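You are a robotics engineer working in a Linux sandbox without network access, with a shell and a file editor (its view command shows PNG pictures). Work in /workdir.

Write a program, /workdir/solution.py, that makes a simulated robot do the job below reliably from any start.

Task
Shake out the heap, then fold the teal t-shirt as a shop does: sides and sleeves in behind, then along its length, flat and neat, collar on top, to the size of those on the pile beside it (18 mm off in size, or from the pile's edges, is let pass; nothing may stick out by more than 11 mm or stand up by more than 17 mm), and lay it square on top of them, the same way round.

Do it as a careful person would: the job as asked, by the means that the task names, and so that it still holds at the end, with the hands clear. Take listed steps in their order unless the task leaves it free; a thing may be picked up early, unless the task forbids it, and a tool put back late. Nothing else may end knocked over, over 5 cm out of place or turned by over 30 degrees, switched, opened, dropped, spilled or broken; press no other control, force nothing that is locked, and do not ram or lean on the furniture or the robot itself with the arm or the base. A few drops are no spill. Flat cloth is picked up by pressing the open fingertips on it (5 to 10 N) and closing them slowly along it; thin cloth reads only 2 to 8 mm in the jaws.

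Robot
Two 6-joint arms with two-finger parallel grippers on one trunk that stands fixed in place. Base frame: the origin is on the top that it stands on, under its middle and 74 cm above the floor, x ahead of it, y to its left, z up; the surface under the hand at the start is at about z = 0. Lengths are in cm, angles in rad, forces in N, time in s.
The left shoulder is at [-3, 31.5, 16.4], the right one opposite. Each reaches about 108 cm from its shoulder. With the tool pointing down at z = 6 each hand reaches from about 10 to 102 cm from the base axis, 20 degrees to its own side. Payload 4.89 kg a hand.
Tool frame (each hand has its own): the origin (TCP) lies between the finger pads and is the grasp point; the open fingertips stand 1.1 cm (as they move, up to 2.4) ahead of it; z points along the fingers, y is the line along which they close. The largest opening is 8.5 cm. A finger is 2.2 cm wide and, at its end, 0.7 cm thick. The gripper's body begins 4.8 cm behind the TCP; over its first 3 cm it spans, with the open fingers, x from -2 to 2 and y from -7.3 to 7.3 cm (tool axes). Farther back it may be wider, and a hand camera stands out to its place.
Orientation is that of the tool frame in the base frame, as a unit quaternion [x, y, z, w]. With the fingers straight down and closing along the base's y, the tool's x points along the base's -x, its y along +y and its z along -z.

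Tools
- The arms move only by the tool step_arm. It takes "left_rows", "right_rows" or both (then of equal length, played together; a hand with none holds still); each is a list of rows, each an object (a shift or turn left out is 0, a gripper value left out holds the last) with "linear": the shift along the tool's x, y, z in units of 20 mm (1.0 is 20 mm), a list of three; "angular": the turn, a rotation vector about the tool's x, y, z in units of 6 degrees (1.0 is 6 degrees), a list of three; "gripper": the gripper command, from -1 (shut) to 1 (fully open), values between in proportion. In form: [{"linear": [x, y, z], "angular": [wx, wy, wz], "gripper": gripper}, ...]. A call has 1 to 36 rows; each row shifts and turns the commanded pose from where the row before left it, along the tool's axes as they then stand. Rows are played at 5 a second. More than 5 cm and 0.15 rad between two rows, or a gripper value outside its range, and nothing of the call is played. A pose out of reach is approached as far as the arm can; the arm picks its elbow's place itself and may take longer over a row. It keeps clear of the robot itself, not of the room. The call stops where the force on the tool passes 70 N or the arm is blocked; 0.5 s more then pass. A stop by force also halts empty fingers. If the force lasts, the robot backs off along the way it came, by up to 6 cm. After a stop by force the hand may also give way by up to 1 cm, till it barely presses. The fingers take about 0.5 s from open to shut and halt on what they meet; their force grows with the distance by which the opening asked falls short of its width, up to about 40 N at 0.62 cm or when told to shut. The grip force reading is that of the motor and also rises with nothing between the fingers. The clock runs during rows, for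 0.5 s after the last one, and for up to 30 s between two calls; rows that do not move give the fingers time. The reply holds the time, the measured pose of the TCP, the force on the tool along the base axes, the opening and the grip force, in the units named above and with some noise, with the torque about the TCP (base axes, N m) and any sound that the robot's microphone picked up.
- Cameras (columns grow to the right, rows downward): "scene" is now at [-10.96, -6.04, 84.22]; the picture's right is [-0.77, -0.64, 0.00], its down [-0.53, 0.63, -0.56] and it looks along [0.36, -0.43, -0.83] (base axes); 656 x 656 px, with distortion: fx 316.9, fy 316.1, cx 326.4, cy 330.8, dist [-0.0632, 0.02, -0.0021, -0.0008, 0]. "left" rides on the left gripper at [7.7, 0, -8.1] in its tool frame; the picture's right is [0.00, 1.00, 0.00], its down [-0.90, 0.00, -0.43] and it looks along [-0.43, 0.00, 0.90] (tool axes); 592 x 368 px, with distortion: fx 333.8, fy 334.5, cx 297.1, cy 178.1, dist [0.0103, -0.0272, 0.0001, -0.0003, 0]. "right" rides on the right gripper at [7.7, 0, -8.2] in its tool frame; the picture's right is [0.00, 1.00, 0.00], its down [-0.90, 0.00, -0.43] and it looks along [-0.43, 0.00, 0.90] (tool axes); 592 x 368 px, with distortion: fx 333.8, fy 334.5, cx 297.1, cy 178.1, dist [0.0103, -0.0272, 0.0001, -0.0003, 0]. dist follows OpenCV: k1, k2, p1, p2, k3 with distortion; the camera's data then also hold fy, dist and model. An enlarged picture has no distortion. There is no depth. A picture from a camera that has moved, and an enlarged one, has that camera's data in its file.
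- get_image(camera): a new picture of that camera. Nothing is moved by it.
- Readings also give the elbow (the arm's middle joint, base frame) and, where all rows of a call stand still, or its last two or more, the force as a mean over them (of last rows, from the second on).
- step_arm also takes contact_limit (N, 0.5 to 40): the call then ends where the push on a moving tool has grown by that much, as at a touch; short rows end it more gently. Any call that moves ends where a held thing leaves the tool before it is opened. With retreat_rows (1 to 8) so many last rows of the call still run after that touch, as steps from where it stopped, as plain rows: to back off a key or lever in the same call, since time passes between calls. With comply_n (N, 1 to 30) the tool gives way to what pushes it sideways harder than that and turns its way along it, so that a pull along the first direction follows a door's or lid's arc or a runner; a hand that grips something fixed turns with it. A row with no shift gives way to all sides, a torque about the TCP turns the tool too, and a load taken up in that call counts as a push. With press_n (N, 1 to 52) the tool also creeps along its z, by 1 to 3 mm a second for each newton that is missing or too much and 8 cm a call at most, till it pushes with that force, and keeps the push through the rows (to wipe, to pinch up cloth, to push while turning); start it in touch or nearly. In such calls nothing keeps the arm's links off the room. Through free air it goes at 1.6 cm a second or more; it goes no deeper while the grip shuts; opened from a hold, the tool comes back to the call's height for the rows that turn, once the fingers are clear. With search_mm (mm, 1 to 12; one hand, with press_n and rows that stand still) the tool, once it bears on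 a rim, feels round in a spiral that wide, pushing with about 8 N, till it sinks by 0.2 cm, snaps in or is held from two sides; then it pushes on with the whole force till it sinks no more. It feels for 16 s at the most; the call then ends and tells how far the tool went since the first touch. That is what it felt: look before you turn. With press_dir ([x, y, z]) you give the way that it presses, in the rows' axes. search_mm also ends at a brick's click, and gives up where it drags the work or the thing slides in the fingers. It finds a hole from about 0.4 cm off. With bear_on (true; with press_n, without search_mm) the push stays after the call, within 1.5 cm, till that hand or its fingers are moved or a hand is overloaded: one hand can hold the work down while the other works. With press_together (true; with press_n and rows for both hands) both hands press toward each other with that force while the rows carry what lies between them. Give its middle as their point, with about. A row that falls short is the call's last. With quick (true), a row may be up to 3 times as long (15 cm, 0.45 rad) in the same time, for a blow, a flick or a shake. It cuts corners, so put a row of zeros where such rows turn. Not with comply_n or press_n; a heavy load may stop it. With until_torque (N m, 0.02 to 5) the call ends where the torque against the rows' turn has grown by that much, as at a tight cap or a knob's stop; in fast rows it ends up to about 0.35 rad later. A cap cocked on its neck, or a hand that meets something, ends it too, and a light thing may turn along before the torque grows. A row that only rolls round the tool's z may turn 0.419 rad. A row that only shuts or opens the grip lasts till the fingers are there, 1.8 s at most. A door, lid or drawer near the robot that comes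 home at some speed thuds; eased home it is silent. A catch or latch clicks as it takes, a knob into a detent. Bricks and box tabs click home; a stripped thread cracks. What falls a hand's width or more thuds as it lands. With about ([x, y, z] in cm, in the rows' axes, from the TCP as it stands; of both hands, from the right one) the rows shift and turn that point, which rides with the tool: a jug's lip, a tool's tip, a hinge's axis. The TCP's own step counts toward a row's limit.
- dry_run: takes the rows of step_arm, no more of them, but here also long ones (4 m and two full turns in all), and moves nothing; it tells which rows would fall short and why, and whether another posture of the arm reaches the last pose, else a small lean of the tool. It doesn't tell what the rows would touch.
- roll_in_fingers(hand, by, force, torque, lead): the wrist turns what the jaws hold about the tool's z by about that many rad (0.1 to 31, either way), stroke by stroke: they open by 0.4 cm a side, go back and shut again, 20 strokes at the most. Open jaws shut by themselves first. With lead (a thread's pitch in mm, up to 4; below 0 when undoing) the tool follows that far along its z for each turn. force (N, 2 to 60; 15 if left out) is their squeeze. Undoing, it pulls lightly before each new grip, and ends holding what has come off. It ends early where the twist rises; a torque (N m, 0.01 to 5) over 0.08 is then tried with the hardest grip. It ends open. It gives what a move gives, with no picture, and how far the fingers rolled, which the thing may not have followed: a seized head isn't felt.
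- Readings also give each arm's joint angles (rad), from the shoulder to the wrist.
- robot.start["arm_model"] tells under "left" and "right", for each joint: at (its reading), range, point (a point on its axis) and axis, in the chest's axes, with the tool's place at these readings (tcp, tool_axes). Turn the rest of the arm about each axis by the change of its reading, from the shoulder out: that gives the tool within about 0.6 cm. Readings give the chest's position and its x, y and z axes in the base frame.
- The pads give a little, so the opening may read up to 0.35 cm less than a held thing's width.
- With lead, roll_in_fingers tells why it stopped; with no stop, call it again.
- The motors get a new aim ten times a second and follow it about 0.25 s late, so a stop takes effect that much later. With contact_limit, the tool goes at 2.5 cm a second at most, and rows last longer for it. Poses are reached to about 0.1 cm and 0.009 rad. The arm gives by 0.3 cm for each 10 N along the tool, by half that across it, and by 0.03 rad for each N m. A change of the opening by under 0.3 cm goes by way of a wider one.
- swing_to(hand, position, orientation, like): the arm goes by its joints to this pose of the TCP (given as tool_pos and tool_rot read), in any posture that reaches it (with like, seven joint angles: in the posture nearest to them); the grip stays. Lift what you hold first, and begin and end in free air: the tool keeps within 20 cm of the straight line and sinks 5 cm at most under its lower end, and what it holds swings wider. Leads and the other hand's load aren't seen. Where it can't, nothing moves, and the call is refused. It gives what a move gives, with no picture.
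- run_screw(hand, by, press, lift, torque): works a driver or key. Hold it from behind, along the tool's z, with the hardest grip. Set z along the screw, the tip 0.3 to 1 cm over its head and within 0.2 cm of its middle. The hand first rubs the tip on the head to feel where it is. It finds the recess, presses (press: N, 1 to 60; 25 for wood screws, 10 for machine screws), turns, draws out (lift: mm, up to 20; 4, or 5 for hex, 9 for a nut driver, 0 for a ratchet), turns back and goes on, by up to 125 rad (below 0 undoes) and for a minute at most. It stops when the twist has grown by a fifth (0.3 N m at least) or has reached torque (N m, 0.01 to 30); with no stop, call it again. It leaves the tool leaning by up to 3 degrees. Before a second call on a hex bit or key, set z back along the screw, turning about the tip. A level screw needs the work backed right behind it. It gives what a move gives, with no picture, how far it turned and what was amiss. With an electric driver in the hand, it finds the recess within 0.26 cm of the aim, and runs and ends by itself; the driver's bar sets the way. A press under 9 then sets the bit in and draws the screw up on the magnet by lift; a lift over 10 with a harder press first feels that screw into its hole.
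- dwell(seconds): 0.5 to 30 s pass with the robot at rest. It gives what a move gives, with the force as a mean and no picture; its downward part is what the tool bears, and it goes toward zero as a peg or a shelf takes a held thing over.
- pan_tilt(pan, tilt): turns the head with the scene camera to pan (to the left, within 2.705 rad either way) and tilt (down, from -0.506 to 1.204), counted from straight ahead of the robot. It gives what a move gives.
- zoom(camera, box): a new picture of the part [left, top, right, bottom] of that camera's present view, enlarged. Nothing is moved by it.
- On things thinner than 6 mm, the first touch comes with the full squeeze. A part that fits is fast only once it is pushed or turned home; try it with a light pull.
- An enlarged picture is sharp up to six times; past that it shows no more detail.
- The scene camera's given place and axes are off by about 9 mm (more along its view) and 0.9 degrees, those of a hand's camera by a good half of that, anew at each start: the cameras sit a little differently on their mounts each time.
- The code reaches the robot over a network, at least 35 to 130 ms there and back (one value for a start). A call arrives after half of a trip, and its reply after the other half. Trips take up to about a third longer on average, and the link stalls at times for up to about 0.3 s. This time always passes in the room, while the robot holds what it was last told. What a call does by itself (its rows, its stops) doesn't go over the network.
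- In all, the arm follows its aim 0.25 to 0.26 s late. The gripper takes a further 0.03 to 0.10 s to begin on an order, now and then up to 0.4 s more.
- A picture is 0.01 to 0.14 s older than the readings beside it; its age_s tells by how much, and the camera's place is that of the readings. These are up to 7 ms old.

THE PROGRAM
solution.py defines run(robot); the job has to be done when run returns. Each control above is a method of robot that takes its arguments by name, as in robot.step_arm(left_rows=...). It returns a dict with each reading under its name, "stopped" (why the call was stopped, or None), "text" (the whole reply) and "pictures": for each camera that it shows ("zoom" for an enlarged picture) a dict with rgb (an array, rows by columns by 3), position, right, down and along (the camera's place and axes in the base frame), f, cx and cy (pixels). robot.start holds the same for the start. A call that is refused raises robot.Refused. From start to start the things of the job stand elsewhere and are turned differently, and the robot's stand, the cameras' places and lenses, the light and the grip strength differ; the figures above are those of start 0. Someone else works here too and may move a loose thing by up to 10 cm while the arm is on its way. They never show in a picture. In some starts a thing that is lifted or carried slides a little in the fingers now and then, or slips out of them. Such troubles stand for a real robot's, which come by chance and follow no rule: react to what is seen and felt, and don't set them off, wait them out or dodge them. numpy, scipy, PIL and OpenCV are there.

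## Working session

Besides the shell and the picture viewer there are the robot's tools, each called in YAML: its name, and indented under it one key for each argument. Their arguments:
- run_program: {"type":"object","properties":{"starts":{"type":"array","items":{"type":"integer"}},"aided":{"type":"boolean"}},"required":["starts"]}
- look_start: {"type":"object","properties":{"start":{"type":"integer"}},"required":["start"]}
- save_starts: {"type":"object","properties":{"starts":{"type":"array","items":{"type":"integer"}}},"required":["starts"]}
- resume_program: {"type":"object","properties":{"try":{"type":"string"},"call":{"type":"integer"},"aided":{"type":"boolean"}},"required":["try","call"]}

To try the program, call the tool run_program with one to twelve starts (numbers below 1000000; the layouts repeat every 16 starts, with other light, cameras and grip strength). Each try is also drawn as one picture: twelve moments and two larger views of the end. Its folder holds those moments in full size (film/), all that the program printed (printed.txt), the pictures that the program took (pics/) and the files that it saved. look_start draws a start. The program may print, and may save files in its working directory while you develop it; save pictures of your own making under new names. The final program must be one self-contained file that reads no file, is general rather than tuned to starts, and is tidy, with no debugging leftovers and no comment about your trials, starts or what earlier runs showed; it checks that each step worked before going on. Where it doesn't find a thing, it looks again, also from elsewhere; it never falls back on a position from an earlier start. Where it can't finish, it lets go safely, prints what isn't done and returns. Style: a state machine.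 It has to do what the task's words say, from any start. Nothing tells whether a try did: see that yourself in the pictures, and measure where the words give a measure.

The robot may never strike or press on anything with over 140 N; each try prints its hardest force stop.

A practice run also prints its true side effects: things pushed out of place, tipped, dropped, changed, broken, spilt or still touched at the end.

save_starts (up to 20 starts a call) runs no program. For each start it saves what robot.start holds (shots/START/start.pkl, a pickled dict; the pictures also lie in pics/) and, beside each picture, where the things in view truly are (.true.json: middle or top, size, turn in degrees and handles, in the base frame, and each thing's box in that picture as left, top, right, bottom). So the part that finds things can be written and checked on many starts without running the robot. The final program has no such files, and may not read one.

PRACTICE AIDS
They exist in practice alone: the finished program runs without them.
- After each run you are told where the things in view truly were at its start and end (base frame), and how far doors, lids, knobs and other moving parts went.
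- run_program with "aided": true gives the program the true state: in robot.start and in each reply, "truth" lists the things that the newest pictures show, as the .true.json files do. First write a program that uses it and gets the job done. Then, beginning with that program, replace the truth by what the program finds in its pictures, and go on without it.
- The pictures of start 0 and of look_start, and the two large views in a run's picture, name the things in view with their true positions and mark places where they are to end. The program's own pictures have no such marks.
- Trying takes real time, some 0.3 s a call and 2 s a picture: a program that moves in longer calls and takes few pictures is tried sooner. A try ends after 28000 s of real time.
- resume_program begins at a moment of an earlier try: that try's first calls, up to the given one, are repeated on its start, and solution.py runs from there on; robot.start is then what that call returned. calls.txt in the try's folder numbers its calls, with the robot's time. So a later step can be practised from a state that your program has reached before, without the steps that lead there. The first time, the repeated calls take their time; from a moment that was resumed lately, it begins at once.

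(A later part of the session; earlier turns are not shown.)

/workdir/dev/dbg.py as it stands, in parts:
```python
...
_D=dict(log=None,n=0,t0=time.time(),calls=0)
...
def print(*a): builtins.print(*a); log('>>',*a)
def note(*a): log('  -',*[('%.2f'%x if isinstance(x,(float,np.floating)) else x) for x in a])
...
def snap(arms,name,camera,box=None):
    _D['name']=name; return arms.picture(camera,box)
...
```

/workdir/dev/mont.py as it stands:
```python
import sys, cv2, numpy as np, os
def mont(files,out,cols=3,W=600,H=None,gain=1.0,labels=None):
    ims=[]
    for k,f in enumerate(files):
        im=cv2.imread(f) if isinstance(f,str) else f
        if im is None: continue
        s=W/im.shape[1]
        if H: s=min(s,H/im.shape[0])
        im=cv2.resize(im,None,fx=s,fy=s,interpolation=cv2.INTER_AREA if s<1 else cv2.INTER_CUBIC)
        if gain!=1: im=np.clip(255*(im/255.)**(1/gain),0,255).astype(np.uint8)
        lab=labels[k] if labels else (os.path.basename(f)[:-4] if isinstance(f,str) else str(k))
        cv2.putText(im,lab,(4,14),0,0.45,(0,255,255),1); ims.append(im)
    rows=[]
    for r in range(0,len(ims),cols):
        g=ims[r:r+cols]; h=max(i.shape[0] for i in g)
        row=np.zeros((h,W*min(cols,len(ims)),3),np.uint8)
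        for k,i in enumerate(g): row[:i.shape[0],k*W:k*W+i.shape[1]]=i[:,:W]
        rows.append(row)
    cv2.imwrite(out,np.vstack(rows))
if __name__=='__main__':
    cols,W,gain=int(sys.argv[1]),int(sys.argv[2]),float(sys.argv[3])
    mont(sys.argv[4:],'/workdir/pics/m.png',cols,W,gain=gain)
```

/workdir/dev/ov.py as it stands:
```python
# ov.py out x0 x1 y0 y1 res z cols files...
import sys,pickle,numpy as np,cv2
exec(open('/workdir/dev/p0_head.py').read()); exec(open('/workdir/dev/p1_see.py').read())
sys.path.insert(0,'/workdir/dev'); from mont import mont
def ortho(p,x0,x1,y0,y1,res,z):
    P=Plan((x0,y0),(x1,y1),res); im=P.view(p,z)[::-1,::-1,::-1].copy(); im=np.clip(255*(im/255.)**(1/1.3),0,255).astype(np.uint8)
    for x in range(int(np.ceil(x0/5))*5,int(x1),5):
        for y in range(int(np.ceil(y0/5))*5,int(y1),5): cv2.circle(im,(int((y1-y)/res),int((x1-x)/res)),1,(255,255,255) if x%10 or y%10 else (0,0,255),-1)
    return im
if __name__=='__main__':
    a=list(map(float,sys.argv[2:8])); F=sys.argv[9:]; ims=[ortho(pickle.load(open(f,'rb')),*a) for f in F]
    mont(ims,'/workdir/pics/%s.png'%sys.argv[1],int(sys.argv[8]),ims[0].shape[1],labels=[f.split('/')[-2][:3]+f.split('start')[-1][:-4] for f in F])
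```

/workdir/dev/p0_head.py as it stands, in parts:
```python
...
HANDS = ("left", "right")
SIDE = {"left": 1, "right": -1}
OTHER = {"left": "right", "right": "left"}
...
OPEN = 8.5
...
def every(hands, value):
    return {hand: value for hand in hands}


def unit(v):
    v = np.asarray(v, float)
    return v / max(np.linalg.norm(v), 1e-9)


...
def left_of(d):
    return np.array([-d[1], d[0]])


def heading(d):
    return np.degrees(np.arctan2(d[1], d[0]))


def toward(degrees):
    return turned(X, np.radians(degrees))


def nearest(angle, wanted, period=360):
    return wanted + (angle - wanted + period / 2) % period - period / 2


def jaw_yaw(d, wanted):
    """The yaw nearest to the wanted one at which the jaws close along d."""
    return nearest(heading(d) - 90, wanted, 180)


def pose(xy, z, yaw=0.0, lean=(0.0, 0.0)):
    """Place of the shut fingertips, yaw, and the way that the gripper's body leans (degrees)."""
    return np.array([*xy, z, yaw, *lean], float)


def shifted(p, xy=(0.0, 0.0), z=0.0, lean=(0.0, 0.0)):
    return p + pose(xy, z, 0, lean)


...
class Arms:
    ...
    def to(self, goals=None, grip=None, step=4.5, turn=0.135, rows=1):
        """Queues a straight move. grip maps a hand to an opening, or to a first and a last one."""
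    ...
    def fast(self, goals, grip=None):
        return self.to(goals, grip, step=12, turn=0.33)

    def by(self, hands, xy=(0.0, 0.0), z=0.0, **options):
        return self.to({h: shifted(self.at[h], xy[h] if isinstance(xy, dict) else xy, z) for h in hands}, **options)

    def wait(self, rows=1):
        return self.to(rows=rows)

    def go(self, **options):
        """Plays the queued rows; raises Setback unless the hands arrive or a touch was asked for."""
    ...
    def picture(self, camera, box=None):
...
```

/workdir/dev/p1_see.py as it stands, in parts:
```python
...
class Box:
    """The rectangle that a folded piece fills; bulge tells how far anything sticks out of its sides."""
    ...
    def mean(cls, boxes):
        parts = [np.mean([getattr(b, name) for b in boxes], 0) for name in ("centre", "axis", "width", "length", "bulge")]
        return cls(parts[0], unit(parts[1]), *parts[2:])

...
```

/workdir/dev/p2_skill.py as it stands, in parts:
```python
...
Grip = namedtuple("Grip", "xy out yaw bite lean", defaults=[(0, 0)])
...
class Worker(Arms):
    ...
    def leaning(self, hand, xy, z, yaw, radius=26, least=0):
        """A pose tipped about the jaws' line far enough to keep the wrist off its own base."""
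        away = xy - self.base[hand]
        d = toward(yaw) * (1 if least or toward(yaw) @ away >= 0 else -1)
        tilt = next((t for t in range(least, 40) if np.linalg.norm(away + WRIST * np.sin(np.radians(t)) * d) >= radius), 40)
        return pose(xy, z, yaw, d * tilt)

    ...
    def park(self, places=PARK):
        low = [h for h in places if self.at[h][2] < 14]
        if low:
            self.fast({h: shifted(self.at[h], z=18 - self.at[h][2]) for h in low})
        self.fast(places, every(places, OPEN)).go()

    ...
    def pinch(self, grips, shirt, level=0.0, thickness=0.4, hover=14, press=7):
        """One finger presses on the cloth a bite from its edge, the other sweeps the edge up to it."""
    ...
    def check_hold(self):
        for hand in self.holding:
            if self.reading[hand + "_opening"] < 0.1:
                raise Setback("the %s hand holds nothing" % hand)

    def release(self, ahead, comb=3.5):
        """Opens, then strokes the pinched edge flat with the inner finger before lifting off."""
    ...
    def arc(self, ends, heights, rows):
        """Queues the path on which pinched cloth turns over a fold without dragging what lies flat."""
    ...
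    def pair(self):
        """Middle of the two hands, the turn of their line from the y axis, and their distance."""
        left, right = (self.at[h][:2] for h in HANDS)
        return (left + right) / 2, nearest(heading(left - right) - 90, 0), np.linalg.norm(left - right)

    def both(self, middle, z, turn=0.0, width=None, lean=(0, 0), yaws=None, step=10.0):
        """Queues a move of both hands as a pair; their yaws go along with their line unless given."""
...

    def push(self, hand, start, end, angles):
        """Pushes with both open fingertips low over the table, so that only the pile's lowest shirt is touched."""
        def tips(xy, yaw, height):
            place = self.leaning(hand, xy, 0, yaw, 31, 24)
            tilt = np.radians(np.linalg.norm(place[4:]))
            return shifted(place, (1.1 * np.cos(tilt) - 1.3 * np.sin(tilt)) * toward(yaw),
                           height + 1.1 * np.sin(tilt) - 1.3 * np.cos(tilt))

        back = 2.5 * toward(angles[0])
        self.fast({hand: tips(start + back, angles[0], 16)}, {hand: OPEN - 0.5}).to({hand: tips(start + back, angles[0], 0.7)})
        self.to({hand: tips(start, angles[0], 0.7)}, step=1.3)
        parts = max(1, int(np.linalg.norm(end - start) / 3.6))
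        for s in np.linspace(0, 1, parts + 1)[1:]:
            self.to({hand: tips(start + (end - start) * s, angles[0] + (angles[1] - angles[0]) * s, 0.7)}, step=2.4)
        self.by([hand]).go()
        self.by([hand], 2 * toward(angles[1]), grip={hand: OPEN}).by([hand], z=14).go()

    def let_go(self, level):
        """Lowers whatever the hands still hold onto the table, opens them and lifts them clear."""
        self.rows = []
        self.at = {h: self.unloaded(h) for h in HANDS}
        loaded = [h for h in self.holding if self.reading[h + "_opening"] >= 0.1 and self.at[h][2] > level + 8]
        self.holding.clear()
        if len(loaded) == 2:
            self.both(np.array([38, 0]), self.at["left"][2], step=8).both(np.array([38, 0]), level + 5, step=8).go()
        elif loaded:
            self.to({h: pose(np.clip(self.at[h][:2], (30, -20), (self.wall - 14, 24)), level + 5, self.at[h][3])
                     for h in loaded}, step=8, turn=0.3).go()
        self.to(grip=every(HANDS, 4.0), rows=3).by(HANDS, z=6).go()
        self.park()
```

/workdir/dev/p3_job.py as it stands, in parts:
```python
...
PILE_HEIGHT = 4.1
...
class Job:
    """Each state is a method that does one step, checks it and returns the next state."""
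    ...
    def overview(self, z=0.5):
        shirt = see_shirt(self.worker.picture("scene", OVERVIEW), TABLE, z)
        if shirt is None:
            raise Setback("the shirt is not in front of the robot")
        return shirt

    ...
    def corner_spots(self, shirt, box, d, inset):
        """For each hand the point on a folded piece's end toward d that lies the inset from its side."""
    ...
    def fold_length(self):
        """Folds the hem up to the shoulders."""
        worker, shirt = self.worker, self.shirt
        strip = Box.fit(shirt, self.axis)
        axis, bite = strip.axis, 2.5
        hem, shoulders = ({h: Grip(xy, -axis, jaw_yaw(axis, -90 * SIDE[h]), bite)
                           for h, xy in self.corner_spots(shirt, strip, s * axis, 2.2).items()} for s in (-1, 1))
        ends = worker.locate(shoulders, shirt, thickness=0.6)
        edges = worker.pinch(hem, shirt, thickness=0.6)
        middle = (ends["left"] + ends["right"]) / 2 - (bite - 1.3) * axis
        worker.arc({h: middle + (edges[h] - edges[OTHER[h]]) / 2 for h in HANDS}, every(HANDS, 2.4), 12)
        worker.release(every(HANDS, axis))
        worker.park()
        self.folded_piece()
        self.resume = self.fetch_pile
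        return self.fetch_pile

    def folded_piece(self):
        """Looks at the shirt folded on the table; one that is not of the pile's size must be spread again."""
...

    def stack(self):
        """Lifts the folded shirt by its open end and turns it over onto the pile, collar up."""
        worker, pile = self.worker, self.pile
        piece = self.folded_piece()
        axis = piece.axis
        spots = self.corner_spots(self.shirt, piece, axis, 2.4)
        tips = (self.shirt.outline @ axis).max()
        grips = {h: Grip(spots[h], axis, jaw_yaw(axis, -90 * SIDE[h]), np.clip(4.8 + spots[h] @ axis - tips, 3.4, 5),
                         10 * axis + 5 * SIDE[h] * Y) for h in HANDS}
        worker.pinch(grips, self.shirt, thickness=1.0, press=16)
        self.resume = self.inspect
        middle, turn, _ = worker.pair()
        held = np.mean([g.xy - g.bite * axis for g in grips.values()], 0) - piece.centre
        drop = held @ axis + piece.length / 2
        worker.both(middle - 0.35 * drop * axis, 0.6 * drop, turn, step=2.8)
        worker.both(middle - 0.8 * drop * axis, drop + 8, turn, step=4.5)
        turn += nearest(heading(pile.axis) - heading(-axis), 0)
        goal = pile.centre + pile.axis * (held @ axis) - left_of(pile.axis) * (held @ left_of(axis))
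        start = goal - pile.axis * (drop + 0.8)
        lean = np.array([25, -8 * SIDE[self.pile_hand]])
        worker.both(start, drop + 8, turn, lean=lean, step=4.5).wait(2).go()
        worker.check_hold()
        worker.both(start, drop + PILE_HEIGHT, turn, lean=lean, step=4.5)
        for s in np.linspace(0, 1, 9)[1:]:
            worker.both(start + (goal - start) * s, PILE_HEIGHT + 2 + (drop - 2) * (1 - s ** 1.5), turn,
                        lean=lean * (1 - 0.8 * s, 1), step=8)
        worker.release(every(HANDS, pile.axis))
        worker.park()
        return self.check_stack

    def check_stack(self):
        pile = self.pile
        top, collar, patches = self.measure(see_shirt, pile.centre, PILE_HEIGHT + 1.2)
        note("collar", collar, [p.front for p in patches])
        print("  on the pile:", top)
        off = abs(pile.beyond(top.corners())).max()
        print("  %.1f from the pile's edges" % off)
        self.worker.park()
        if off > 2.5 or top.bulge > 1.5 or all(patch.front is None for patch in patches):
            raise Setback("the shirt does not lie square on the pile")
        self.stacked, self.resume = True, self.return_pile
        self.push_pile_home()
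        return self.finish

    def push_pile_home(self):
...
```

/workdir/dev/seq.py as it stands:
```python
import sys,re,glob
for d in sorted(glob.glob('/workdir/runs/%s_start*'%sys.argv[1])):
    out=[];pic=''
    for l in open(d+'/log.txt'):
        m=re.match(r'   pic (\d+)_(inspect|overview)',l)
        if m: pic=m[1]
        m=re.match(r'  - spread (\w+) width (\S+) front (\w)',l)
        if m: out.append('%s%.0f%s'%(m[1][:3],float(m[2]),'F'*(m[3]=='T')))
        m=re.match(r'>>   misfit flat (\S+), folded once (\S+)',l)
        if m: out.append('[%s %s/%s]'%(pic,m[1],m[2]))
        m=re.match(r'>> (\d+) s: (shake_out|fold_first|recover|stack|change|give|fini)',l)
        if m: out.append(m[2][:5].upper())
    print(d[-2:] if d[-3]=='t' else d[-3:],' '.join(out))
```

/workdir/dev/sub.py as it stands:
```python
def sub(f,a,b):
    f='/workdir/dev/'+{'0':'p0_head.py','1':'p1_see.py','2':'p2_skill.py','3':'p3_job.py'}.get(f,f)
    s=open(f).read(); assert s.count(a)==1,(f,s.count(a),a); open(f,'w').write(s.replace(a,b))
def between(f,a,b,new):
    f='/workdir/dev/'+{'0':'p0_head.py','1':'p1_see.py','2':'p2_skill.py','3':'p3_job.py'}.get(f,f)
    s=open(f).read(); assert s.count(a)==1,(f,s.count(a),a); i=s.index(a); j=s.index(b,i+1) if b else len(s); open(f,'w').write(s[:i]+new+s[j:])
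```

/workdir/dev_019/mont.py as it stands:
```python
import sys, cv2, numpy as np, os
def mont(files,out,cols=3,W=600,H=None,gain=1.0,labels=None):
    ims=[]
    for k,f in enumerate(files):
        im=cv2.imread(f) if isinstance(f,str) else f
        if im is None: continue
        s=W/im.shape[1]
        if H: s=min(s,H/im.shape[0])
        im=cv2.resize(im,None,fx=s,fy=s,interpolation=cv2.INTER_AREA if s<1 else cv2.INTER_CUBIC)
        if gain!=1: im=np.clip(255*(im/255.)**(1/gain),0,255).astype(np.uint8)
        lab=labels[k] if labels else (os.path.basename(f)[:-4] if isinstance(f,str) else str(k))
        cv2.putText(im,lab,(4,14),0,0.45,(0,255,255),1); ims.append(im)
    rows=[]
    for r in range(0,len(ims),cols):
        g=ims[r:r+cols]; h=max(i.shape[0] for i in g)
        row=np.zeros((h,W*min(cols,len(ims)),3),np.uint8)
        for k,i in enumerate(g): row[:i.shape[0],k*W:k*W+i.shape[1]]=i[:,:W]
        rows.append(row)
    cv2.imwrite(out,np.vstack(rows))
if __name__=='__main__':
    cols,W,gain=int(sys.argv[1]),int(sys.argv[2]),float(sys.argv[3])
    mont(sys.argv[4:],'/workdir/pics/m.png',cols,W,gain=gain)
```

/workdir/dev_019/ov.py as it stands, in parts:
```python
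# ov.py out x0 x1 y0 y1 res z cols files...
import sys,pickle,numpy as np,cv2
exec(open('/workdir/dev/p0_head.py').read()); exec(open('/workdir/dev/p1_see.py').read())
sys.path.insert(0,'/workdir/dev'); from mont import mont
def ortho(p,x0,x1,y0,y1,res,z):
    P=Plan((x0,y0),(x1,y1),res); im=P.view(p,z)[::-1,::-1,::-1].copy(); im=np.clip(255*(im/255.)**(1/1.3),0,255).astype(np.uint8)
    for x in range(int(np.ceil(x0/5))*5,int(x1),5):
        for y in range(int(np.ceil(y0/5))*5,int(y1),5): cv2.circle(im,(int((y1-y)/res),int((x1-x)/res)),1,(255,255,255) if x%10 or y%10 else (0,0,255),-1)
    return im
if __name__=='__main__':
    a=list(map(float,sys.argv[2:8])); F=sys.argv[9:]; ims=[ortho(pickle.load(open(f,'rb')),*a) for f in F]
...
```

View /workdir/pics/strips.png

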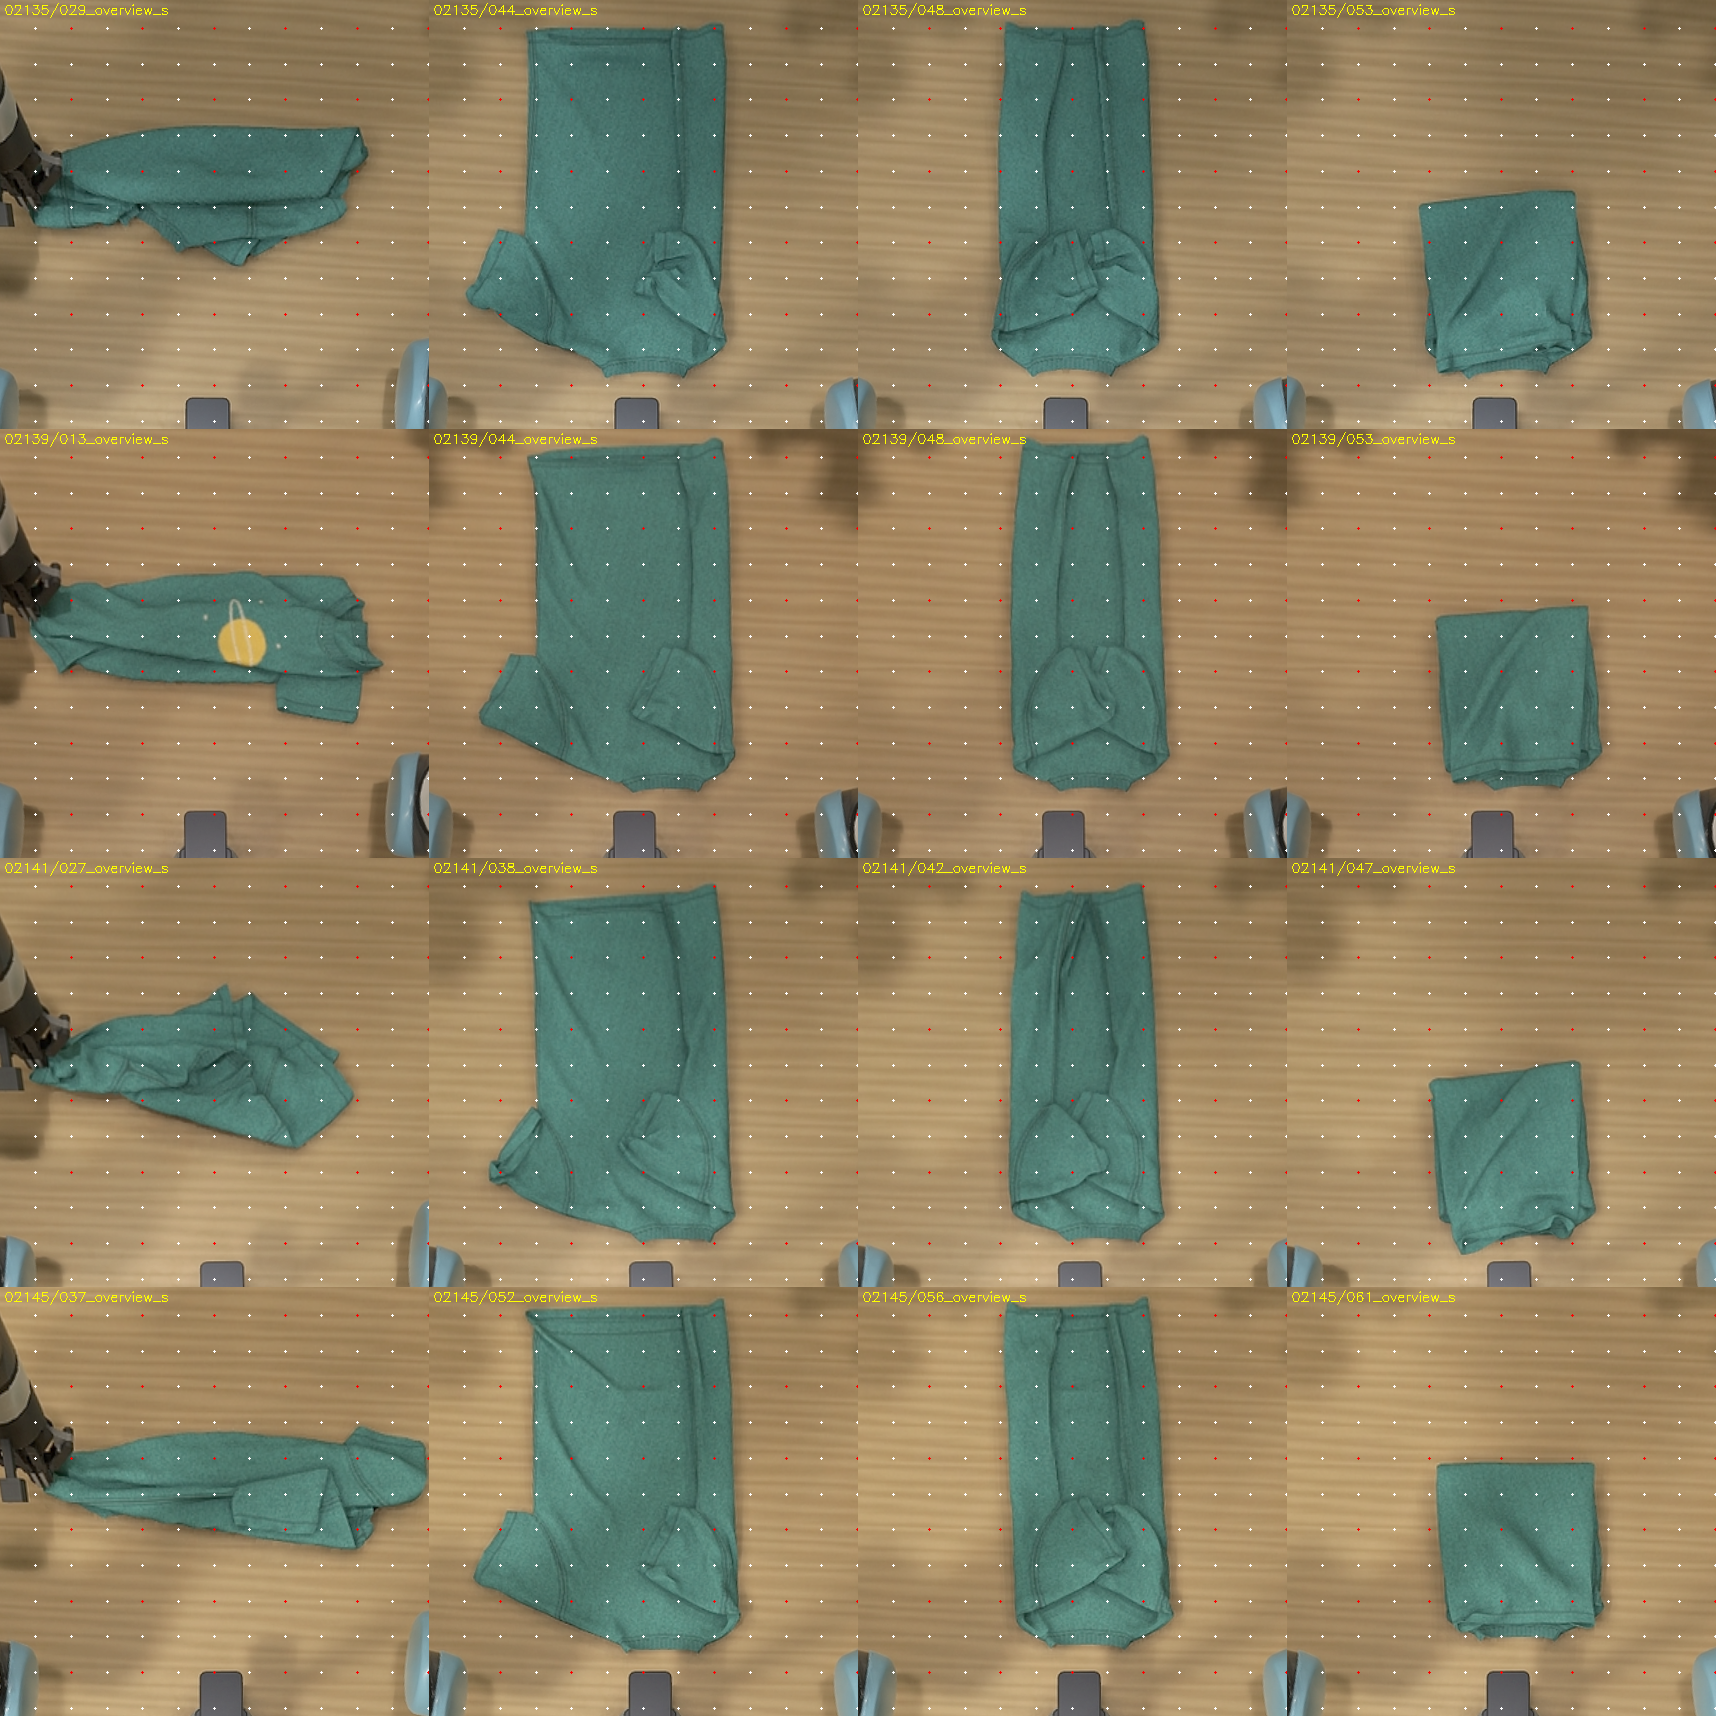

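```bash
cd /workdir; tail -25 dev/e11.py; sed -n '150,172p' runs/021_start39/calls.txt | cut -c1-100; sed -n '205,252p' runs/021_start39/log.txt | cut -c1-170; cat dev/build.sh
```

```text
import re
def can(a,seq):
    keep=dict(a.at); marks=[]
    for T in seq: a.to(T,step=14,turn=0.45); marks.append(len(a.rows))
    rows=a.rows; a.rows=[]; a.at=keep
    t=a.robot.dry_run(**{h+'_rows':[r.get(h,{}) for r in rows] for h in HANDS})['text']
    t=' '.join(l for l in t.split('\n') if not l.startswith(('left_','right_','chest','head','time','left joints allow','right joints allow')))
    t=re.sub(r'; (no clear|another)[^)]*\)',')',t).replace('hand would fall short: row','').replace('the arm would meet','').replace(' and 0.0 rad','')
    return 'OK' if 'every row' in t else '%s %s'%(marks,t[:170])
def run(robot):
    a=Arms(robot); a.fast(PARK).go()
    for y0 in(0,6):
      for h in HANDS:
        s=SIDE[h]; o=OTHER[h]
        for name,near,far,yn,yf,ln,lf in[('opp',o,h,0,0,0,0),('opp',o,h,s*180,0,0,0),('opp',o,h,s*180,0,15,0),('same',h,o,-s*180,0,20,0),('same',h,o,0,0,20,0),('same',h,o,-s*180,0,30,0)]:
            P=lambda un,uf,z:{near:pose((20,y0+s*un),z,yn,(ln,0)),far:pose((52,y0+s*uf),z,yf,(lf,0))}
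            seq=[{near:pose((30,SIDE[near]*15),25,yn/2),far:pose((52,SIDE[far]*15),25,yf)},P(25,17,14),P(25,17,0),P(10,10,10),P(-3,5,1.5),P(-8,0,1.5),P(-8,0,10)]
            log(y0,h,name,yn,ln,can(a,seq))
      seq=[{h:pose((x,y0+SIDE[h]*8),z,-SIDE[h]*90) for h in HANDS} for x,z in[(54,14),(54,0),(33,18),(12,2),(7,2),(7,10),(10,14),(10,0),(25,28)]]
      log(y0,'length',can(a,seq))
150 247.4 s get_image
151 247.6 s get_image
152 250.0 s step_arm
153 251.7 s step_arm
154 254.9 s step_arm
155 257.9 s step_arm
156 260.4 s step_arm
157 260.6 s zoom
158 262.5 s step_arm
159 262.6 s get_image
160 264.0 s step_arm
161 265.9 s step_arm
162 273.6 s step_arm
163 274.6 s step_arm
164 276.8 s step_arm
165 276.9 s get_image
166 279.5 s step_arm
167 279.7 s get_image
168 282.4 s step_arm
169 282.5 s zoom
170 284.4 s step_arm
171 284.7 s get_image
172 284.9 s get_image
#140 fold_side<fold_second_side t 235.5 r2655 | 57.0 2.1 1.1 F -0.9 -0.4 0.5 o0.29 g44 | 24.2 -3.5 1.9 F 0.5 -0.2 0.3 o0.23 g44
   pic 047_overview_s #141
  - excess 0.93
#142 release<fold_side t 236.7 r2670 | 24.3 -5.3 2.0 F -0.1 0.8 1.2 o0.23 g44
#143 release<fold_side t 239.0 r2689 | 57.2 -3.0 9.2 F 0.2 -0.5 -0.6 o3.02 g0 | 24.3 -10.5 10.0 F -0.3 0.0 -0.5 o2.94 g0
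#144 park<fold_side t 242.5 r2695 | 46.3 19.9 41.9 F 0.1 -0.2 -0.3 o8.53 g0 | 46.2 -20.1 41.9 F 1.4 0.5 1.9 o8.47 g0
   pic 048_overview_s #145
  - second 10.33 [9.953, 0.041, 0.355] [10.627, 0.025, 0.206]
>>   strip: 20.6 x 48.7 at (38.0, -2.1) heading -179, bulge 0.6
>> 242 s: fold_length
#146 locate<fold_length t 244.8 r2699 | 14.8 6.1 14.0 F -0.9 1.2 0.1 o8.53 g0 | 15.2 -11.1 14.0 F 0.0 -0.2 -0.1 o8.47 g0
   pic 049_aim_l #147
  - aim left [-1.4 -0.8] 0.09
   pic 050_aim_r #148
  - aim right [-1.  -0.8] 0.07
#149 locate<pinch t 247.3 r2703 | 62.2 5.4 13.9 F 0.7 0.0 -0.2 o8.53 g0 | 62.9 -9.6 13.7 F -0.3 0.0 0.2 o8.47 g0
   pic 051_aim_l #150
  - aim left [-0.6 -1.2] 0.19
   pic 052_aim_r #151
  - aim right [ 0.  -1.2] 0.17
#152 pinch<fold_length t 250.0 r2715 | 61.0 3.8 0.6 F 0.7 -0.8 0.1 o3.5 g0 | 62.0 -10.6 0.7 F 0.5 -0.5 0.9 o3.53 g0
#153 pinch<fold_length t 251.7 r2734 | 59.4 3.7 0.4 F 2.5 0.7 6.8 o0.16 g44 | 60.5 -10.5 0.4 F 0.5 -0.4 5.4 o0.15 g44
#154 release<fold_length t 254.9 r2771 | 14.8 4.0 2.2 F 0.9 0.0 -0.1 o0.16 g44 | 15.6 -10.4 2.4 F 0.6 -0.4 0.6 o0.15 g44
#155 release<fold_length t 257.9 r2792 | 9.9 3.8 10.3 F -0.3 0.5 0.8 o2.96 g0 | 11.1 -10.5 10.3 F 0.1 -0.3 -0.3 o2.96 g0
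#156 park<fold_length t 260.4 r2793 | 46.0 20.1 42.0 F 0.6 0.7 1.0 o8.5 g0 | 45.9 -19.9 41.9 F -0.4 0.1 0.9 o8.47 g0
   pic 053_overview_s #157
>>   folded shirt: 21.5 x 24.5 at (25.9, -2.4) heading -176, bulge 0.2
  T piece teal t-shirt [26.2,-3.6,1.2] [[36.2,7.6,1.2],[13.3,5.6,2.4],[17.1,-15.1,1.5],[37.6,-13.5,1.9]] 3.7
>> 260 s: fetch_pile
#158 picture_from_above<close_look t 262.5 r2797 | 17.3 -69.0 30.1 F 0.4 -0.3 0.0 o8.47 g0
   pic 054_above_r #159
>>   pile: 21.2 x 23.8 at (15.7, -69.0) heading 17, bulge 0.3
#160 drag<slide_pile t 264.0 r2799 | 21.7 -69.1 5.6 F 0.6 -0.3 -0.1 o8.0 g0
#161 drag<slide_pile t 265.9 r2800 | 21.7 -69.1 3.3 F -1.0 -0.6 -0.2 o8.0 g0
    ! stopped in row 4 (right hand): the force on the tool changed by as much as was asked; the commanded pose now lies on the row's line, as far along as the tool got
#162 drag<slide_pile t 273.6 r2808 | 43.7 -29.2 2.4 F -1.2 -10.6 25.7 o8.33 g15
#163 drag<slide_pile t 274.6 r2809 | 43.5 -28.7 8.4 F 0.3 -0.3 0.0 o8.51 g0
#164 picture_from_above<measure t 276.8 r2810 | 38.0 -28.6 29.8 F 0.3 0.5 -0.7 o8.51 g0
   pic 055_above_r #165
#166 picture_from_above<measure t 279.5 r2813 | 38.1 -24.8 29.9 F 0.2 -0.6 -0.3 o8.51 g0
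   pic 056_above_r #167
  T measure teal t-shirt [26.2,-3.6,1.2] [[36.2,7.6,1.2],[13.3,5.6,2.4],[17.1,-15.1,1.5],[37.6,-13.5,1.9]] 3.7
  T measure folded orang [37.8,-27.0,3.1] [21.5,24.4,2.1] -91.0 0 [2.1,4.1]
  T measure folded grey  [38.7,-28.0,1.0] [21.5,24.4,2.1] -94.0 0 [-0.2,2.2]
>>   pile: 21.1 x 24.0 at (37.6, -27.2) heading -1, bulge 0.4
  - collar 2.41
#168 park<fetch_pile t 282.4 r2817 | 46.0 20.0 42.0 F 0.1 0.0 -0.2 o8.5 g0 | 45.9 -20.0 42.1 F 0.1 -0.3 0.0 o8.51 g0
>> 282 s: stack
#!/bin/bash
cd /workdir; cat dev/p0_head.py dev/p1_see.py dev/p2_skill.py dev/p3_job.py dev/dbg.py "$@" > solution.py; python3 -m py_compile solution.py && wc -l solution.py
```

```bash
cd /workdir; cp -r dev dev_021; python3 - <<'E'
import sys; sys.path.insert(0,'dev')
from sub import *
sub('3','''        middle = (ends["left"] + ends["right"]) / 2 - (bite - 1.3) * axis
        worker.arc({h: middle + (edges[h] - edges[OTHER[h]]) / 2 for h in HANDS}, every(HANDS, 2.4), 12)
''','''        start, end = worker.pair()[0], (ends["left"] + ends["right"]) / 2 - (bite - 1.3) * axis
        way = unit(end - start)
        worker.arc({h: worker.at[h][:2] + way * ((start + end - 2 * worker.at[h][:2]) @ way) for h in HANDS}, every(HANDS, 2.4), 12)
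''')
sub('3',"        edges = worker.pinch(hem, shirt, thickness=0.6)\n","        worker.pinch(hem, shirt, thickness=0.6)\n")
between('3','    def stack(self):','    def check_stack(self):','''    def stack(self):
        """Lifts the folded shirt by its fold and turns it over onto the pile, collar up."""
        worker, pile = self.worker, self.pile
        piece = self.folded_piece()
        axis, bite = piece.axis, 3.2
        grips = {h: Grip(xy, -axis, jaw_yaw(axis, -90 * SIDE[h]), bite)
                 for h, xy in self.corner_spots(self.shirt, piece, -axis, 2.4).items()}
        worker.pinch(grips, self.shirt, thickness=1.0, press=9)
        self.resume = self.inspect
        middle, turn, _ = worker.pair()
        held = np.mean([g.xy + bite * axis for g in grips.values()], 0) - piece.centre
        drop = piece.length / 2 - held @ axis
        worker.both(middle + 0.35 * drop * axis, 0.6 * drop, turn, step=2.8)
        worker.both(middle + 0.6 * drop * axis, drop + 8, turn, step=4.5)
        turn += nearest(heading(pile.axis) - heading(-axis), 0)
        goal = pile.centre + pile.axis * (held @ axis) - left_of(pile.axis) * (held @ left_of(axis))
        start = goal + pile.axis * (drop + 2)
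        lean = np.array([12, -8 * SIDE[self.pile_hand]])
        worker.both(start, drop + 8, turn, step=4.5).wait(2).go()
        worker.check_hold()
        worker.both(start, drop + PILE_HEIGHT + 0.5, turn, step=4.5)
        for s in np.linspace(0, 1, 9)[1:]:
            worker.both(start + (goal - start) * s, PILE_HEIGHT + 1 + (drop - 1) * (1 - s ** 1.3), turn, lean=lean * s, step=8)
        worker.release(every(HANDS, -pile.axis), 2)
        worker.park()
        return self.check_stack

''')
between('2','    def push(self','    def let_go','''    def push(self, hand, start, end, angles):
        """Pushes with both open fingertips just over the table, so that they bear on the pile's lowest shirt."""
        def tips(xy, yaw, height):
            place = self.leaning(hand, xy, 0, yaw, 27, 19)
            tilt = np.radians(np.linalg.norm(place[4:]))
            return shifted(place, (1.1 * np.cos(tilt) - 1.3 * np.sin(tilt)) * toward(yaw),
                           height + 1.1 * np.sin(tilt) - 1.3 * np.cos(tilt))

        behind = start + 2.5 * toward(angles[0])
        self.fast({hand: tips(behind, angles[0], 16)}, {hand: OPEN - 0.5}).to({hand: tips(behind, angles[0], 0.8)}).go()
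        self.by([hand], z=-1.6, step=0.3).go(contact_limit=3)
        height = self.at[hand][2] - tips(behind, angles[0], 0)[2] + 0.15
        note("push height", height)
        self.to({hand: tips(behind, angles[0], height)}).to({hand: tips(start, angles[0], height)}, step=1.3)
        parts = max(1, int(np.linalg.norm(end - start) / 3.6))
        for s in np.linspace(0, 1, parts + 1)[1:]:
            self.to({hand: tips(start + (end - start) * s, angles[0] + (angles[1] - angles[0]) * s, height)}, step=2.4)
        self.by([hand]).go()
        self.by([hand], 2 * toward(angles[1]), grip={hand: OPEN}).by([hand], z=14).go()

''')
E
cat dev/sub.py; cat > dev/e12.py <<'E'

def resumed(robot, wall, side, home, centre, axis):
    robot.start["arm_model"]={h:{"point":[[6,42*SIDE[h],0]]} for h in HANDS}
    j=Job(robot); w=j.worker; _D['job']=j; w.wall=wall; w.side_wall['right']=side; j.pile_hand='right'
    j.home=j.pile=Box(np.array(home[2:4]),toward(home[4]),*home[:2]); j.centre=np.array(centre); j.axis=toward(axis)
    return j
def go_on(j,state,stop=('recover',)):
    while state and state.__name__ not in stop:
        print("%.0f s: %s" % (j.worker.reading["time_s"], state.__name__))
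        try: state=state()
        except Setback as e: print('setback',e); state=None
def profile(j,xy,z,name):
    w=j.worker
    for h,yaw in(('left',90),):
        d=toward(yaw); w.fast({h:pose(np.array(xy)+17*d,z+16,yaw,45*d)},{h:OPEN}).go(); snap(w,name,h)
    w.park()
def run(robot):
    j=resumed(robot,73,91,(21.3,23.8,15.8,-69,17),(38,-2),-179)
    j.worker.picture('left'); j.worker.picture('right')
    j.shirt=j.overview(0.8)
    go_on(j,j.fold_length,('check_stack',))
    profile(j,j.pile.centre,4,'profile')
    try: j.check_stack()
    except Setback as e:
        print(e); j.push_pile_home()
E
dev/build.sh dev/e12.py
```

```text
def sub(f,a,b):
    f='/workdir/dev/'+{'0':'p0_head.py','1':'p1_see.py','2':'p2_skill.py','3':'p3_job.py'}.get(f,f)
    s=open(f).read(); assert s.count(a)==1,(f,s.count(a),a); open(f,'w').write(s.replace(a,b))
def between(f,a,b,new):
    f='/workdir/dev/'+{'0':'p0_head.py','1':'p1_see.py','2':'p2_skill.py','3':'p3_job.py'}.get(f,f)
    s=open(f).read(); assert s.count(a)==1,(f,s.count(a),a); i=s.index(a); j=s.index(b,i+1) if b else len(s); open(f,'w').write(s[:i]+new+s[j:])
1427 solution.py
```

resume_program:
  try: "021_start39"
  call: 144
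  aided: true

```text
start 39: the program crashed; ended at 263 s after 13 calls; force stops 1, the hardest at 70 N; side effects: planet tee is still touched; picture: runs/022_start39/film.png
truly, at the start (base frame, cm): teal t-shirt middle [38.6, -37.8, 3.5]
truly, at the end (base frame, cm): teal t-shirt middle [38.9, -9.8, 2.1]
251 s: fold_length
setback a hand did not get where it was sent
Traceback (most recent call last):
  File "solution.py", line 1424, in run
    profile(j,j.pile.centre,4,'profile')
    ~~~~~~~^^^^^^^^^^^^^^^^^^^^^^^^^^^^^
  File "solution.py", line 1417, in profile
    d=toward(yaw); w.fast({h:pose(np.array(xy)+17*d,z+16,yaw,45*d)},{h:OPEN}).go(); snap(w,name,h)
                   ~~~~~~~~~~~~~~~~~~~~~~~~~~~~~~~~~~~~~~~~~~~~~~~~~~~~~~~~~~~~~^^
  File "solution.py", line 210, in go
    raise Setback(reply["stopped"] or "a hand did not get where it was sent")
<run_path>.Setback: a hand did not get where it was sent
```

```bash
cd /workdir; cut -c1-260 runs/022_start39/log.txt
```

```text
   pic 001_run_l #1
   pic 002_run_r #2
   pic 003_overview_s #3
>> 251 s: fold_length
#4 locate<fold_length t 253.8 r357 | 31.1 -9.2 14.0 F 0.0 -1.2 -0.7 o8.53 g0 | 35.8 -25.1 13.9 F 0.5 0.3 -0.3 o8.53 g0
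    ! stops so far: 1, the hardest at 70 N
   pic 004_aim_l #5
  - aim left [-1.4 -2. ] 0.08
   pic 005_aim_r #6
  - aim right [-1.6 -1.2] 0.18
#7 locate<pinch t 255.5 r361 | 42.5 19.3 14.0 F 0.7 -0.5 -0.8 o8.53 g0 | 50.4 -0.5 13.8 F 0.1 -0.5 0.4 o8.53 g0
    ! stops so far: 1, the hardest at 70 N
   pic 006_aim_l #8
  - aim left [-1.  -1.4] 0.09
   pic 007_aim_r #9
  - aim right [-1.6  0.8] 0.13
#10 pinch<fold_length t 257.5 r369 | 41.2 17.4 0.7 F 0.7 0.1 2.1 o3.54 g0 | 48.0 -0.3 0.6 F -0.1 -0.2 1.8 o3.55 g0
    ! stops so far: 1, the hardest at 70 N
#11 pinch<fold_length t 259.6 r388 | 40.1 16.4 0.6 F 1.2 1.3 6.7 o0.28 g44 | 46.8 -1.3 0.4 F 1.6 2.2 6.1 o0.26 g44
    ! stops so far: 1, the hardest at 70 N
#12 release<fold_length t 261.8 r408 | 32.3 -3.0 17.5 F 0.2 0.6 0.0 o0.28 g43 | 43.8 -8.7 6.5 F -0.3 0.2 0.6 o0.26 g44
    ! left hand out of reach, approached as far as the arm can: row 7 (row 7: the arm would meet the other arm; short by 3.8 cm and 0.0 rad)
    ! stops so far: 1, the hardest at 70 N
>> setback a hand did not get where it was sent
#13 profile<run t 263.2 r421 | 31.8 -4.2 17.6 F -0.5 0.0 0.4 o8.53 g0
    ! left hand out of reach, approached as far as the arm can: row 1 (row 1: the arm would meet the other arm; short by 5.0 cm and 0.262 rad)
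    ! stops so far: 1, the hardest at 70 N
```

```bash
cd /workdir; ls runs/022_start39 runs/022_start39/film | tr '\n' ' '; paste <(cut -c1-28 runs/021_start39/calls.txt | head -144) <(cut -c1-28 runs/022_start39/calls.txt| head -144) | awk 'NR%6==1'; head -3 runs/022_start39/calls.txt; python3 dev/mont.py 6 300 1.2 runs/022_start39/film/* ; cp pics/m.png pics/f22.png
```

```text
runs/022_start39: 001_run_l.jpg 001_run_l.pkl 002_run_r.jpg 002_run_r.pkl 003_overview_s.jpg 003_overview_s.pkl 004_aim_l.jpg 004_aim_l.pkl 005_aim_r.jpg 005_aim_r.pkl 006_aim_l.jpg 006_aim_l.pkl 007_aim_r.jpg 007_aim_r.pkl calls.txt film film.png log.txt pics printed.txt solution.py  runs/022_start39/film: 00_0s.png 01_17s.png 02_35s.png 03_55s.png 04_75s.png 05_96s.png 06_116s.png 07_140s.png 08_165s.png 09_197s.png 10_236s.png 11_263s.png 1 1.4 s pan_tilt	1 1.4 s pan_tilt
7 5.2 s get_image	7 5.2 s get_image
13 11.2 s get_image	13 11.8 s get_image
19 16.2 s step_arm	19 18.3 s step_arm
25 29.1 s zoom	25 31.8 s zoom
31 40.7 s step_arm	31 43.4 s step_arm
37 48.4 s step_arm	37 52.6 s step_arm
43 61.9 s step_arm	43 68.5 s step_arm
49 69.0 s step_arm	49 75.2 s step_arm
55 83.0 s step_arm	55 88.6 s step_arm
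61 91.0 s get_image	61 96.7 s get_image
67 103.0 s zoom	67 109.0 s zoom
73 114.3 s get_image	73 120.7 s get_image
79 125.2 s step_arm	79 131.6 s step_arm
85 138.2 s step_arm	85 144.8 s step_arm
91 148.6 s step_arm	91 154.9 s step_arm
97 160.6 s zoom	97 168.9 s zoom
103 170.6 s step_arm	103 178.9 s step_arm
109 184.7 s step_arm	109 192.9 s step_arm
115 191.4 s step_arm	115 200.2 s step_arm
121 206.9 s step_arm	121 217.4 s step_arm
127 215.1 s step_arm	127 225.6 s step_arm
133 226.2 s step_arm	133 235.9 s step_arm
139 232.7 s step_arm	139 242.3 s step_arm
1 1.4 s pan_tilt
2 2.9 s step_arm
3 3.0 s get_image
```

View /workdir/pics/f22.png

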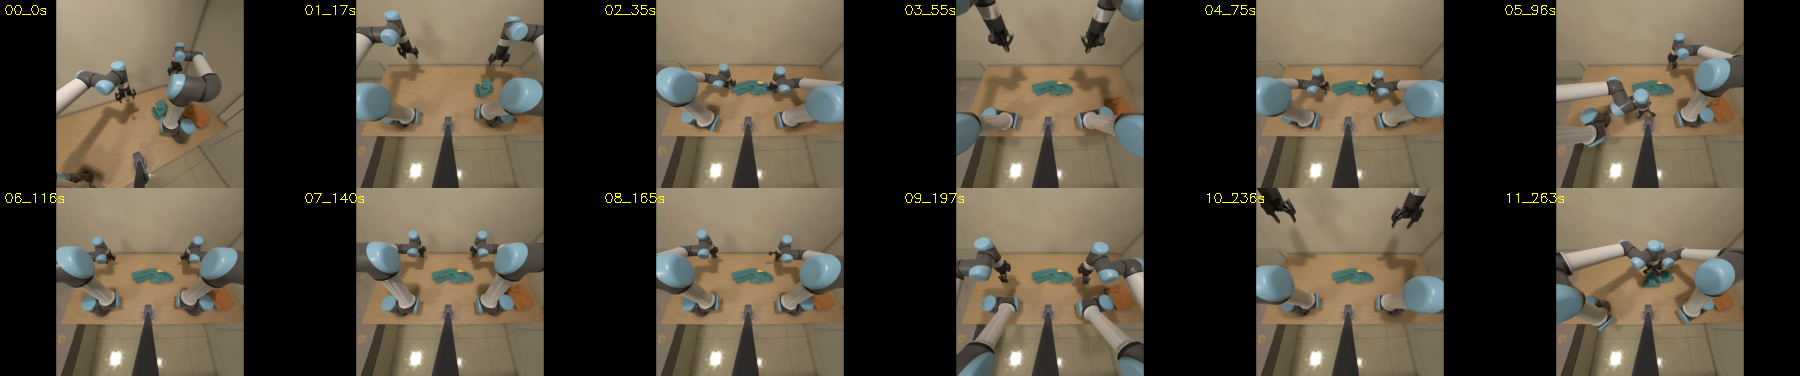

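```bash
cd /workdir; python3 dev/seq.py 021 | cut -c1-420; grep -h '  - flat' runs/021_*/log.txt | cut -c1-190 | head -40
```

```text
32 SHAKE SHAKE cor57F [015 2.67/0.12] cuf53 [019 2.39/0.12] hem33F CHANG hem34 [027 0.45/0.26] FOLD_ RECOV [035 3.32/0.38] sid39F [039 2.22/0.42] hem30 [043 1.11/0.21] sid39 [047 2.23/0.77] SHAKE cor53F [052 2.56/0.04] cuf54 [056 2.38/0.11] hem34F CHANG hem34 GIVE
33 SHAKE SHAKE cor45F [015 3.55/0.23] sid39 [019 2.67/1.09] SHAKE cor53 [024 2.58/0.34] cuf51 [028 2.24/0.09] hem32F CHANG hem35 [036 0.31/0.18] FOLD_ RECOV [044 3.45/0.39] sid39F [048 1.65/0.12] SHAKE cor55F [053 3.59/0.19] hem32F CHANG GIVE
34 SHAKE SHAKE cor51 [015 2.39/0.13] hem34F CHANG hem36 [023 0.51/0.25] sid39 [027 0.30/0.18] hem34 [031 0.54/0.31] sid39 [035 0.24/0.14] hem35 [039 0.47/0.26] sid39 [043 0.33/0.18] hem34 [047 0.55/0.33] sid39 [051 0.42/0.24] hem34 GIVE
35 SHAKE SHAKE cor53F [015 3.28/0.21] hem30 [019 0.45/0.21] sid39 [023 0.14/0.08] hem31 [027 1.16/0.32] SHAKE cor48 [032 2.48/0.26] cuf49 [036 2.00/0.05] hem34 [040 0.35/0.15] FOLD_ STACK RECOV GIVE
36 SHAKE SHAKE cor52F [016 3.28/0.28] sid39 [020 0.68/0.25] cuf53 [024 2.20/0.86] hem34 [028 0.38/0.14] FOLD_ RECOV [036 3.30/0.40] SHAKE cor51 [041 2.64/0.12] cuf50 [045 1.70/0.10] hem33F CHANG hem34 [053 0.91/0.34] sid39 GIVE
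39 SHAKE SHAKE cor50F [016 3.01/0.22] sid39 [020 0.77/0.41] cuf51 [024 2.34/0.10] hem33 [028 0.47/0.24] sid39 [032 0.51/0.27] cuf52 [036 2.27/0.08] hem33 [040 0.34/0.22] FOLD_ STACK RECOV GIVE
40 SHAKE SHAKE cor52 [015 2.38/0.15] cuf51 [019 2.03/0.09] hem33 [023 0.33/0.14] FOLD_ RECOV [032 3.34/0.37] sid39 [036 1.36/0.17] SHAKE cor54 [041 2.79/0.12] sid39F [045 0.92/0.43] cuf51 [049 2.02/0.09] hem33F CHANG [054 2.40/0.60] SHAKE cor49 GIVE
41 SHAKE SHAKE cor44F [015 2.87/1.12] SHAKE cor48 [020 2.11/0.18] hem31F CHANG [025 2.70/0.87] SHAKE cor47 [030 2.78/0.12] hem33 [034 0.25/0.17] FOLD_ STACK RECOV SHAKE GIVE
42 SHAKE SHAKE cor51 [015 3.67/0.47] sid39 [019 1.04/0.62] RECOV RECOV [020 1.04/0.62] SHAKE cor54 [025 3.45/0.23] SHAKE cor53 [030 3.28/0.23] SHAKE cor51 [035 3.21/0.13] cuf52 [039 2.47/0.84] hem32F CHANG [044 2.65/1.12] SHAKE cor54F [049 3.00/0.11] sid40F GIVE
43 SHAKE SHAKE cor49 [015 3.71/0.41] SHAKE cor54 [020 3.35/0.25] hem33 [024 0.96/0.44] cuf49 [028 2.57/0.12] hem34 [032 0.40/0.23] FOLD_ RECOV [041 3.69/0.51] SHAKE SHAKE cor44 [048 3.37/0.20] SHAKE cor54F GIVE
45 SHAKE SHAKE cor51 [015 2.38/0.08] hem33F CHANG hem35 [023 0.42/0.19] FOLD_ RECOV [031 3.32/0.38] sid39 [035 1.89/0.18] SHAKE cor56 [040 2.82/0.14] cuf47 [044 2.15/0.16] hem32 [048 0.20/0.15] FOLD_ STACK FINI RECOV FINI
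46 SHAKE SHAKE cor53 [015 1.38/0.06] hem34F CHANG hem35 [023 0.42/0.18] cuf40 [027 2.72/0.32] hem34 [031 0.49/0.29] sid39 [035 0.50/0.23] SHAKE cor51 [040 2.99/0.74] SHAKE cor55F [045 2.48/0.06] cuf53 [049 2.06/0.09] hem33F CHANG hem35 GIVE
  - flat [34.77 -0.81] [-1.  0.] sides [17.16 17.17 17.43 16.85 17.33 17.32] hem [23.76 23.71] shoulders [22.26 22.03] sleeves [21.2 21.8]
  - flat [35.24 -0.23] [-1. -0.] sides [17.28 17.28 17.52 17.22 17.47 17.48] hem [23.5  24.01] shoulders [23.   22.49] sleeves [22.27 22.23]
  - flat [35.65 -0.23] [-1.    0.01] sides [17.07 17.16 16.99 17.7  17.12 17.03] hem [23.76 23.97] shoulders [23.07 22.72] sleeves [22.39 24.58]
  - flat [38.75 -0.33] [-1.   -0.01] sides [17.32 17.01 16.95 16.94 17.   17.06] hem [23.9  24.36] shoulders [23.06 22.95] sleeves [21.56 22.7 ]
  - flat [37.37 -1.53] [-1.   -0.05] sides [16.68 16.57 16.65 17.11 16.54 16.91] hem [23.81 23.76] shoulders [22.5  22.31] sleeves [24.4  24.64]
  - flat [38.97 -1.88] [-1.   -0.04] sides [16.63 16.79 16.81 17.47 17.25 17.03] hem [24.08 24.3 ] shoulders [23.75 23.22] sleeves [21.68 25.92]
  - flat [34.6  -2.16] [-1.   -0.04] sides [17.04 16.69 16.79 17.32 17.19 17.25] hem [24.   23.84] shoulders [23.45 22.04] sleeves [24.91 24.34]
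  - flat [32.02 -1.09] [-1.    0.03] sides [17.26 17.05 16.82 17.06 17.04 17.01] hem [24.01 23.81] shoulders [22.03 22.53] sleeves [24.65 22.76]
  - flat [36.56 -0.17] [-1.   -0.01] sides [17.2  17.16 17.11 17.3  17.11 17.4 ] hem [24.1  23.78] shoulders [23.11 22.77] sleeves [20.76 20.51]
  - flat [37.17 -1.87] [-1.   -0.01] sides [16.24 16.44 16.4  17.03 17.07 17.11] hem [23.76 23.9 ] shoulders [22.96 22.14] sleeves [25.81 25.44]
  - flat [38.46 -1.27] [-1.    0.07] sides [17.32 17.43 17.56 17.3  17.39 17.56] hem [24.18 23.92] shoulders [23.24 23.07] sleeves [21.16 20.21]
```

```bash
cd /workdir; fs=""; for p in 32/027 33/036 34/023 34/031 36/028 45/023 46/023 46/031 39/028 35/019 35/027 32/043 36/053 43/024 43/032 40/023; do fs="$fs $(ls runs/021_start${p}_*.pkl)"; done; python3 dev/ov.py hemlays 4 64 -30 30 0.15 0.8 4 $fs
```

```text
(no output)
```

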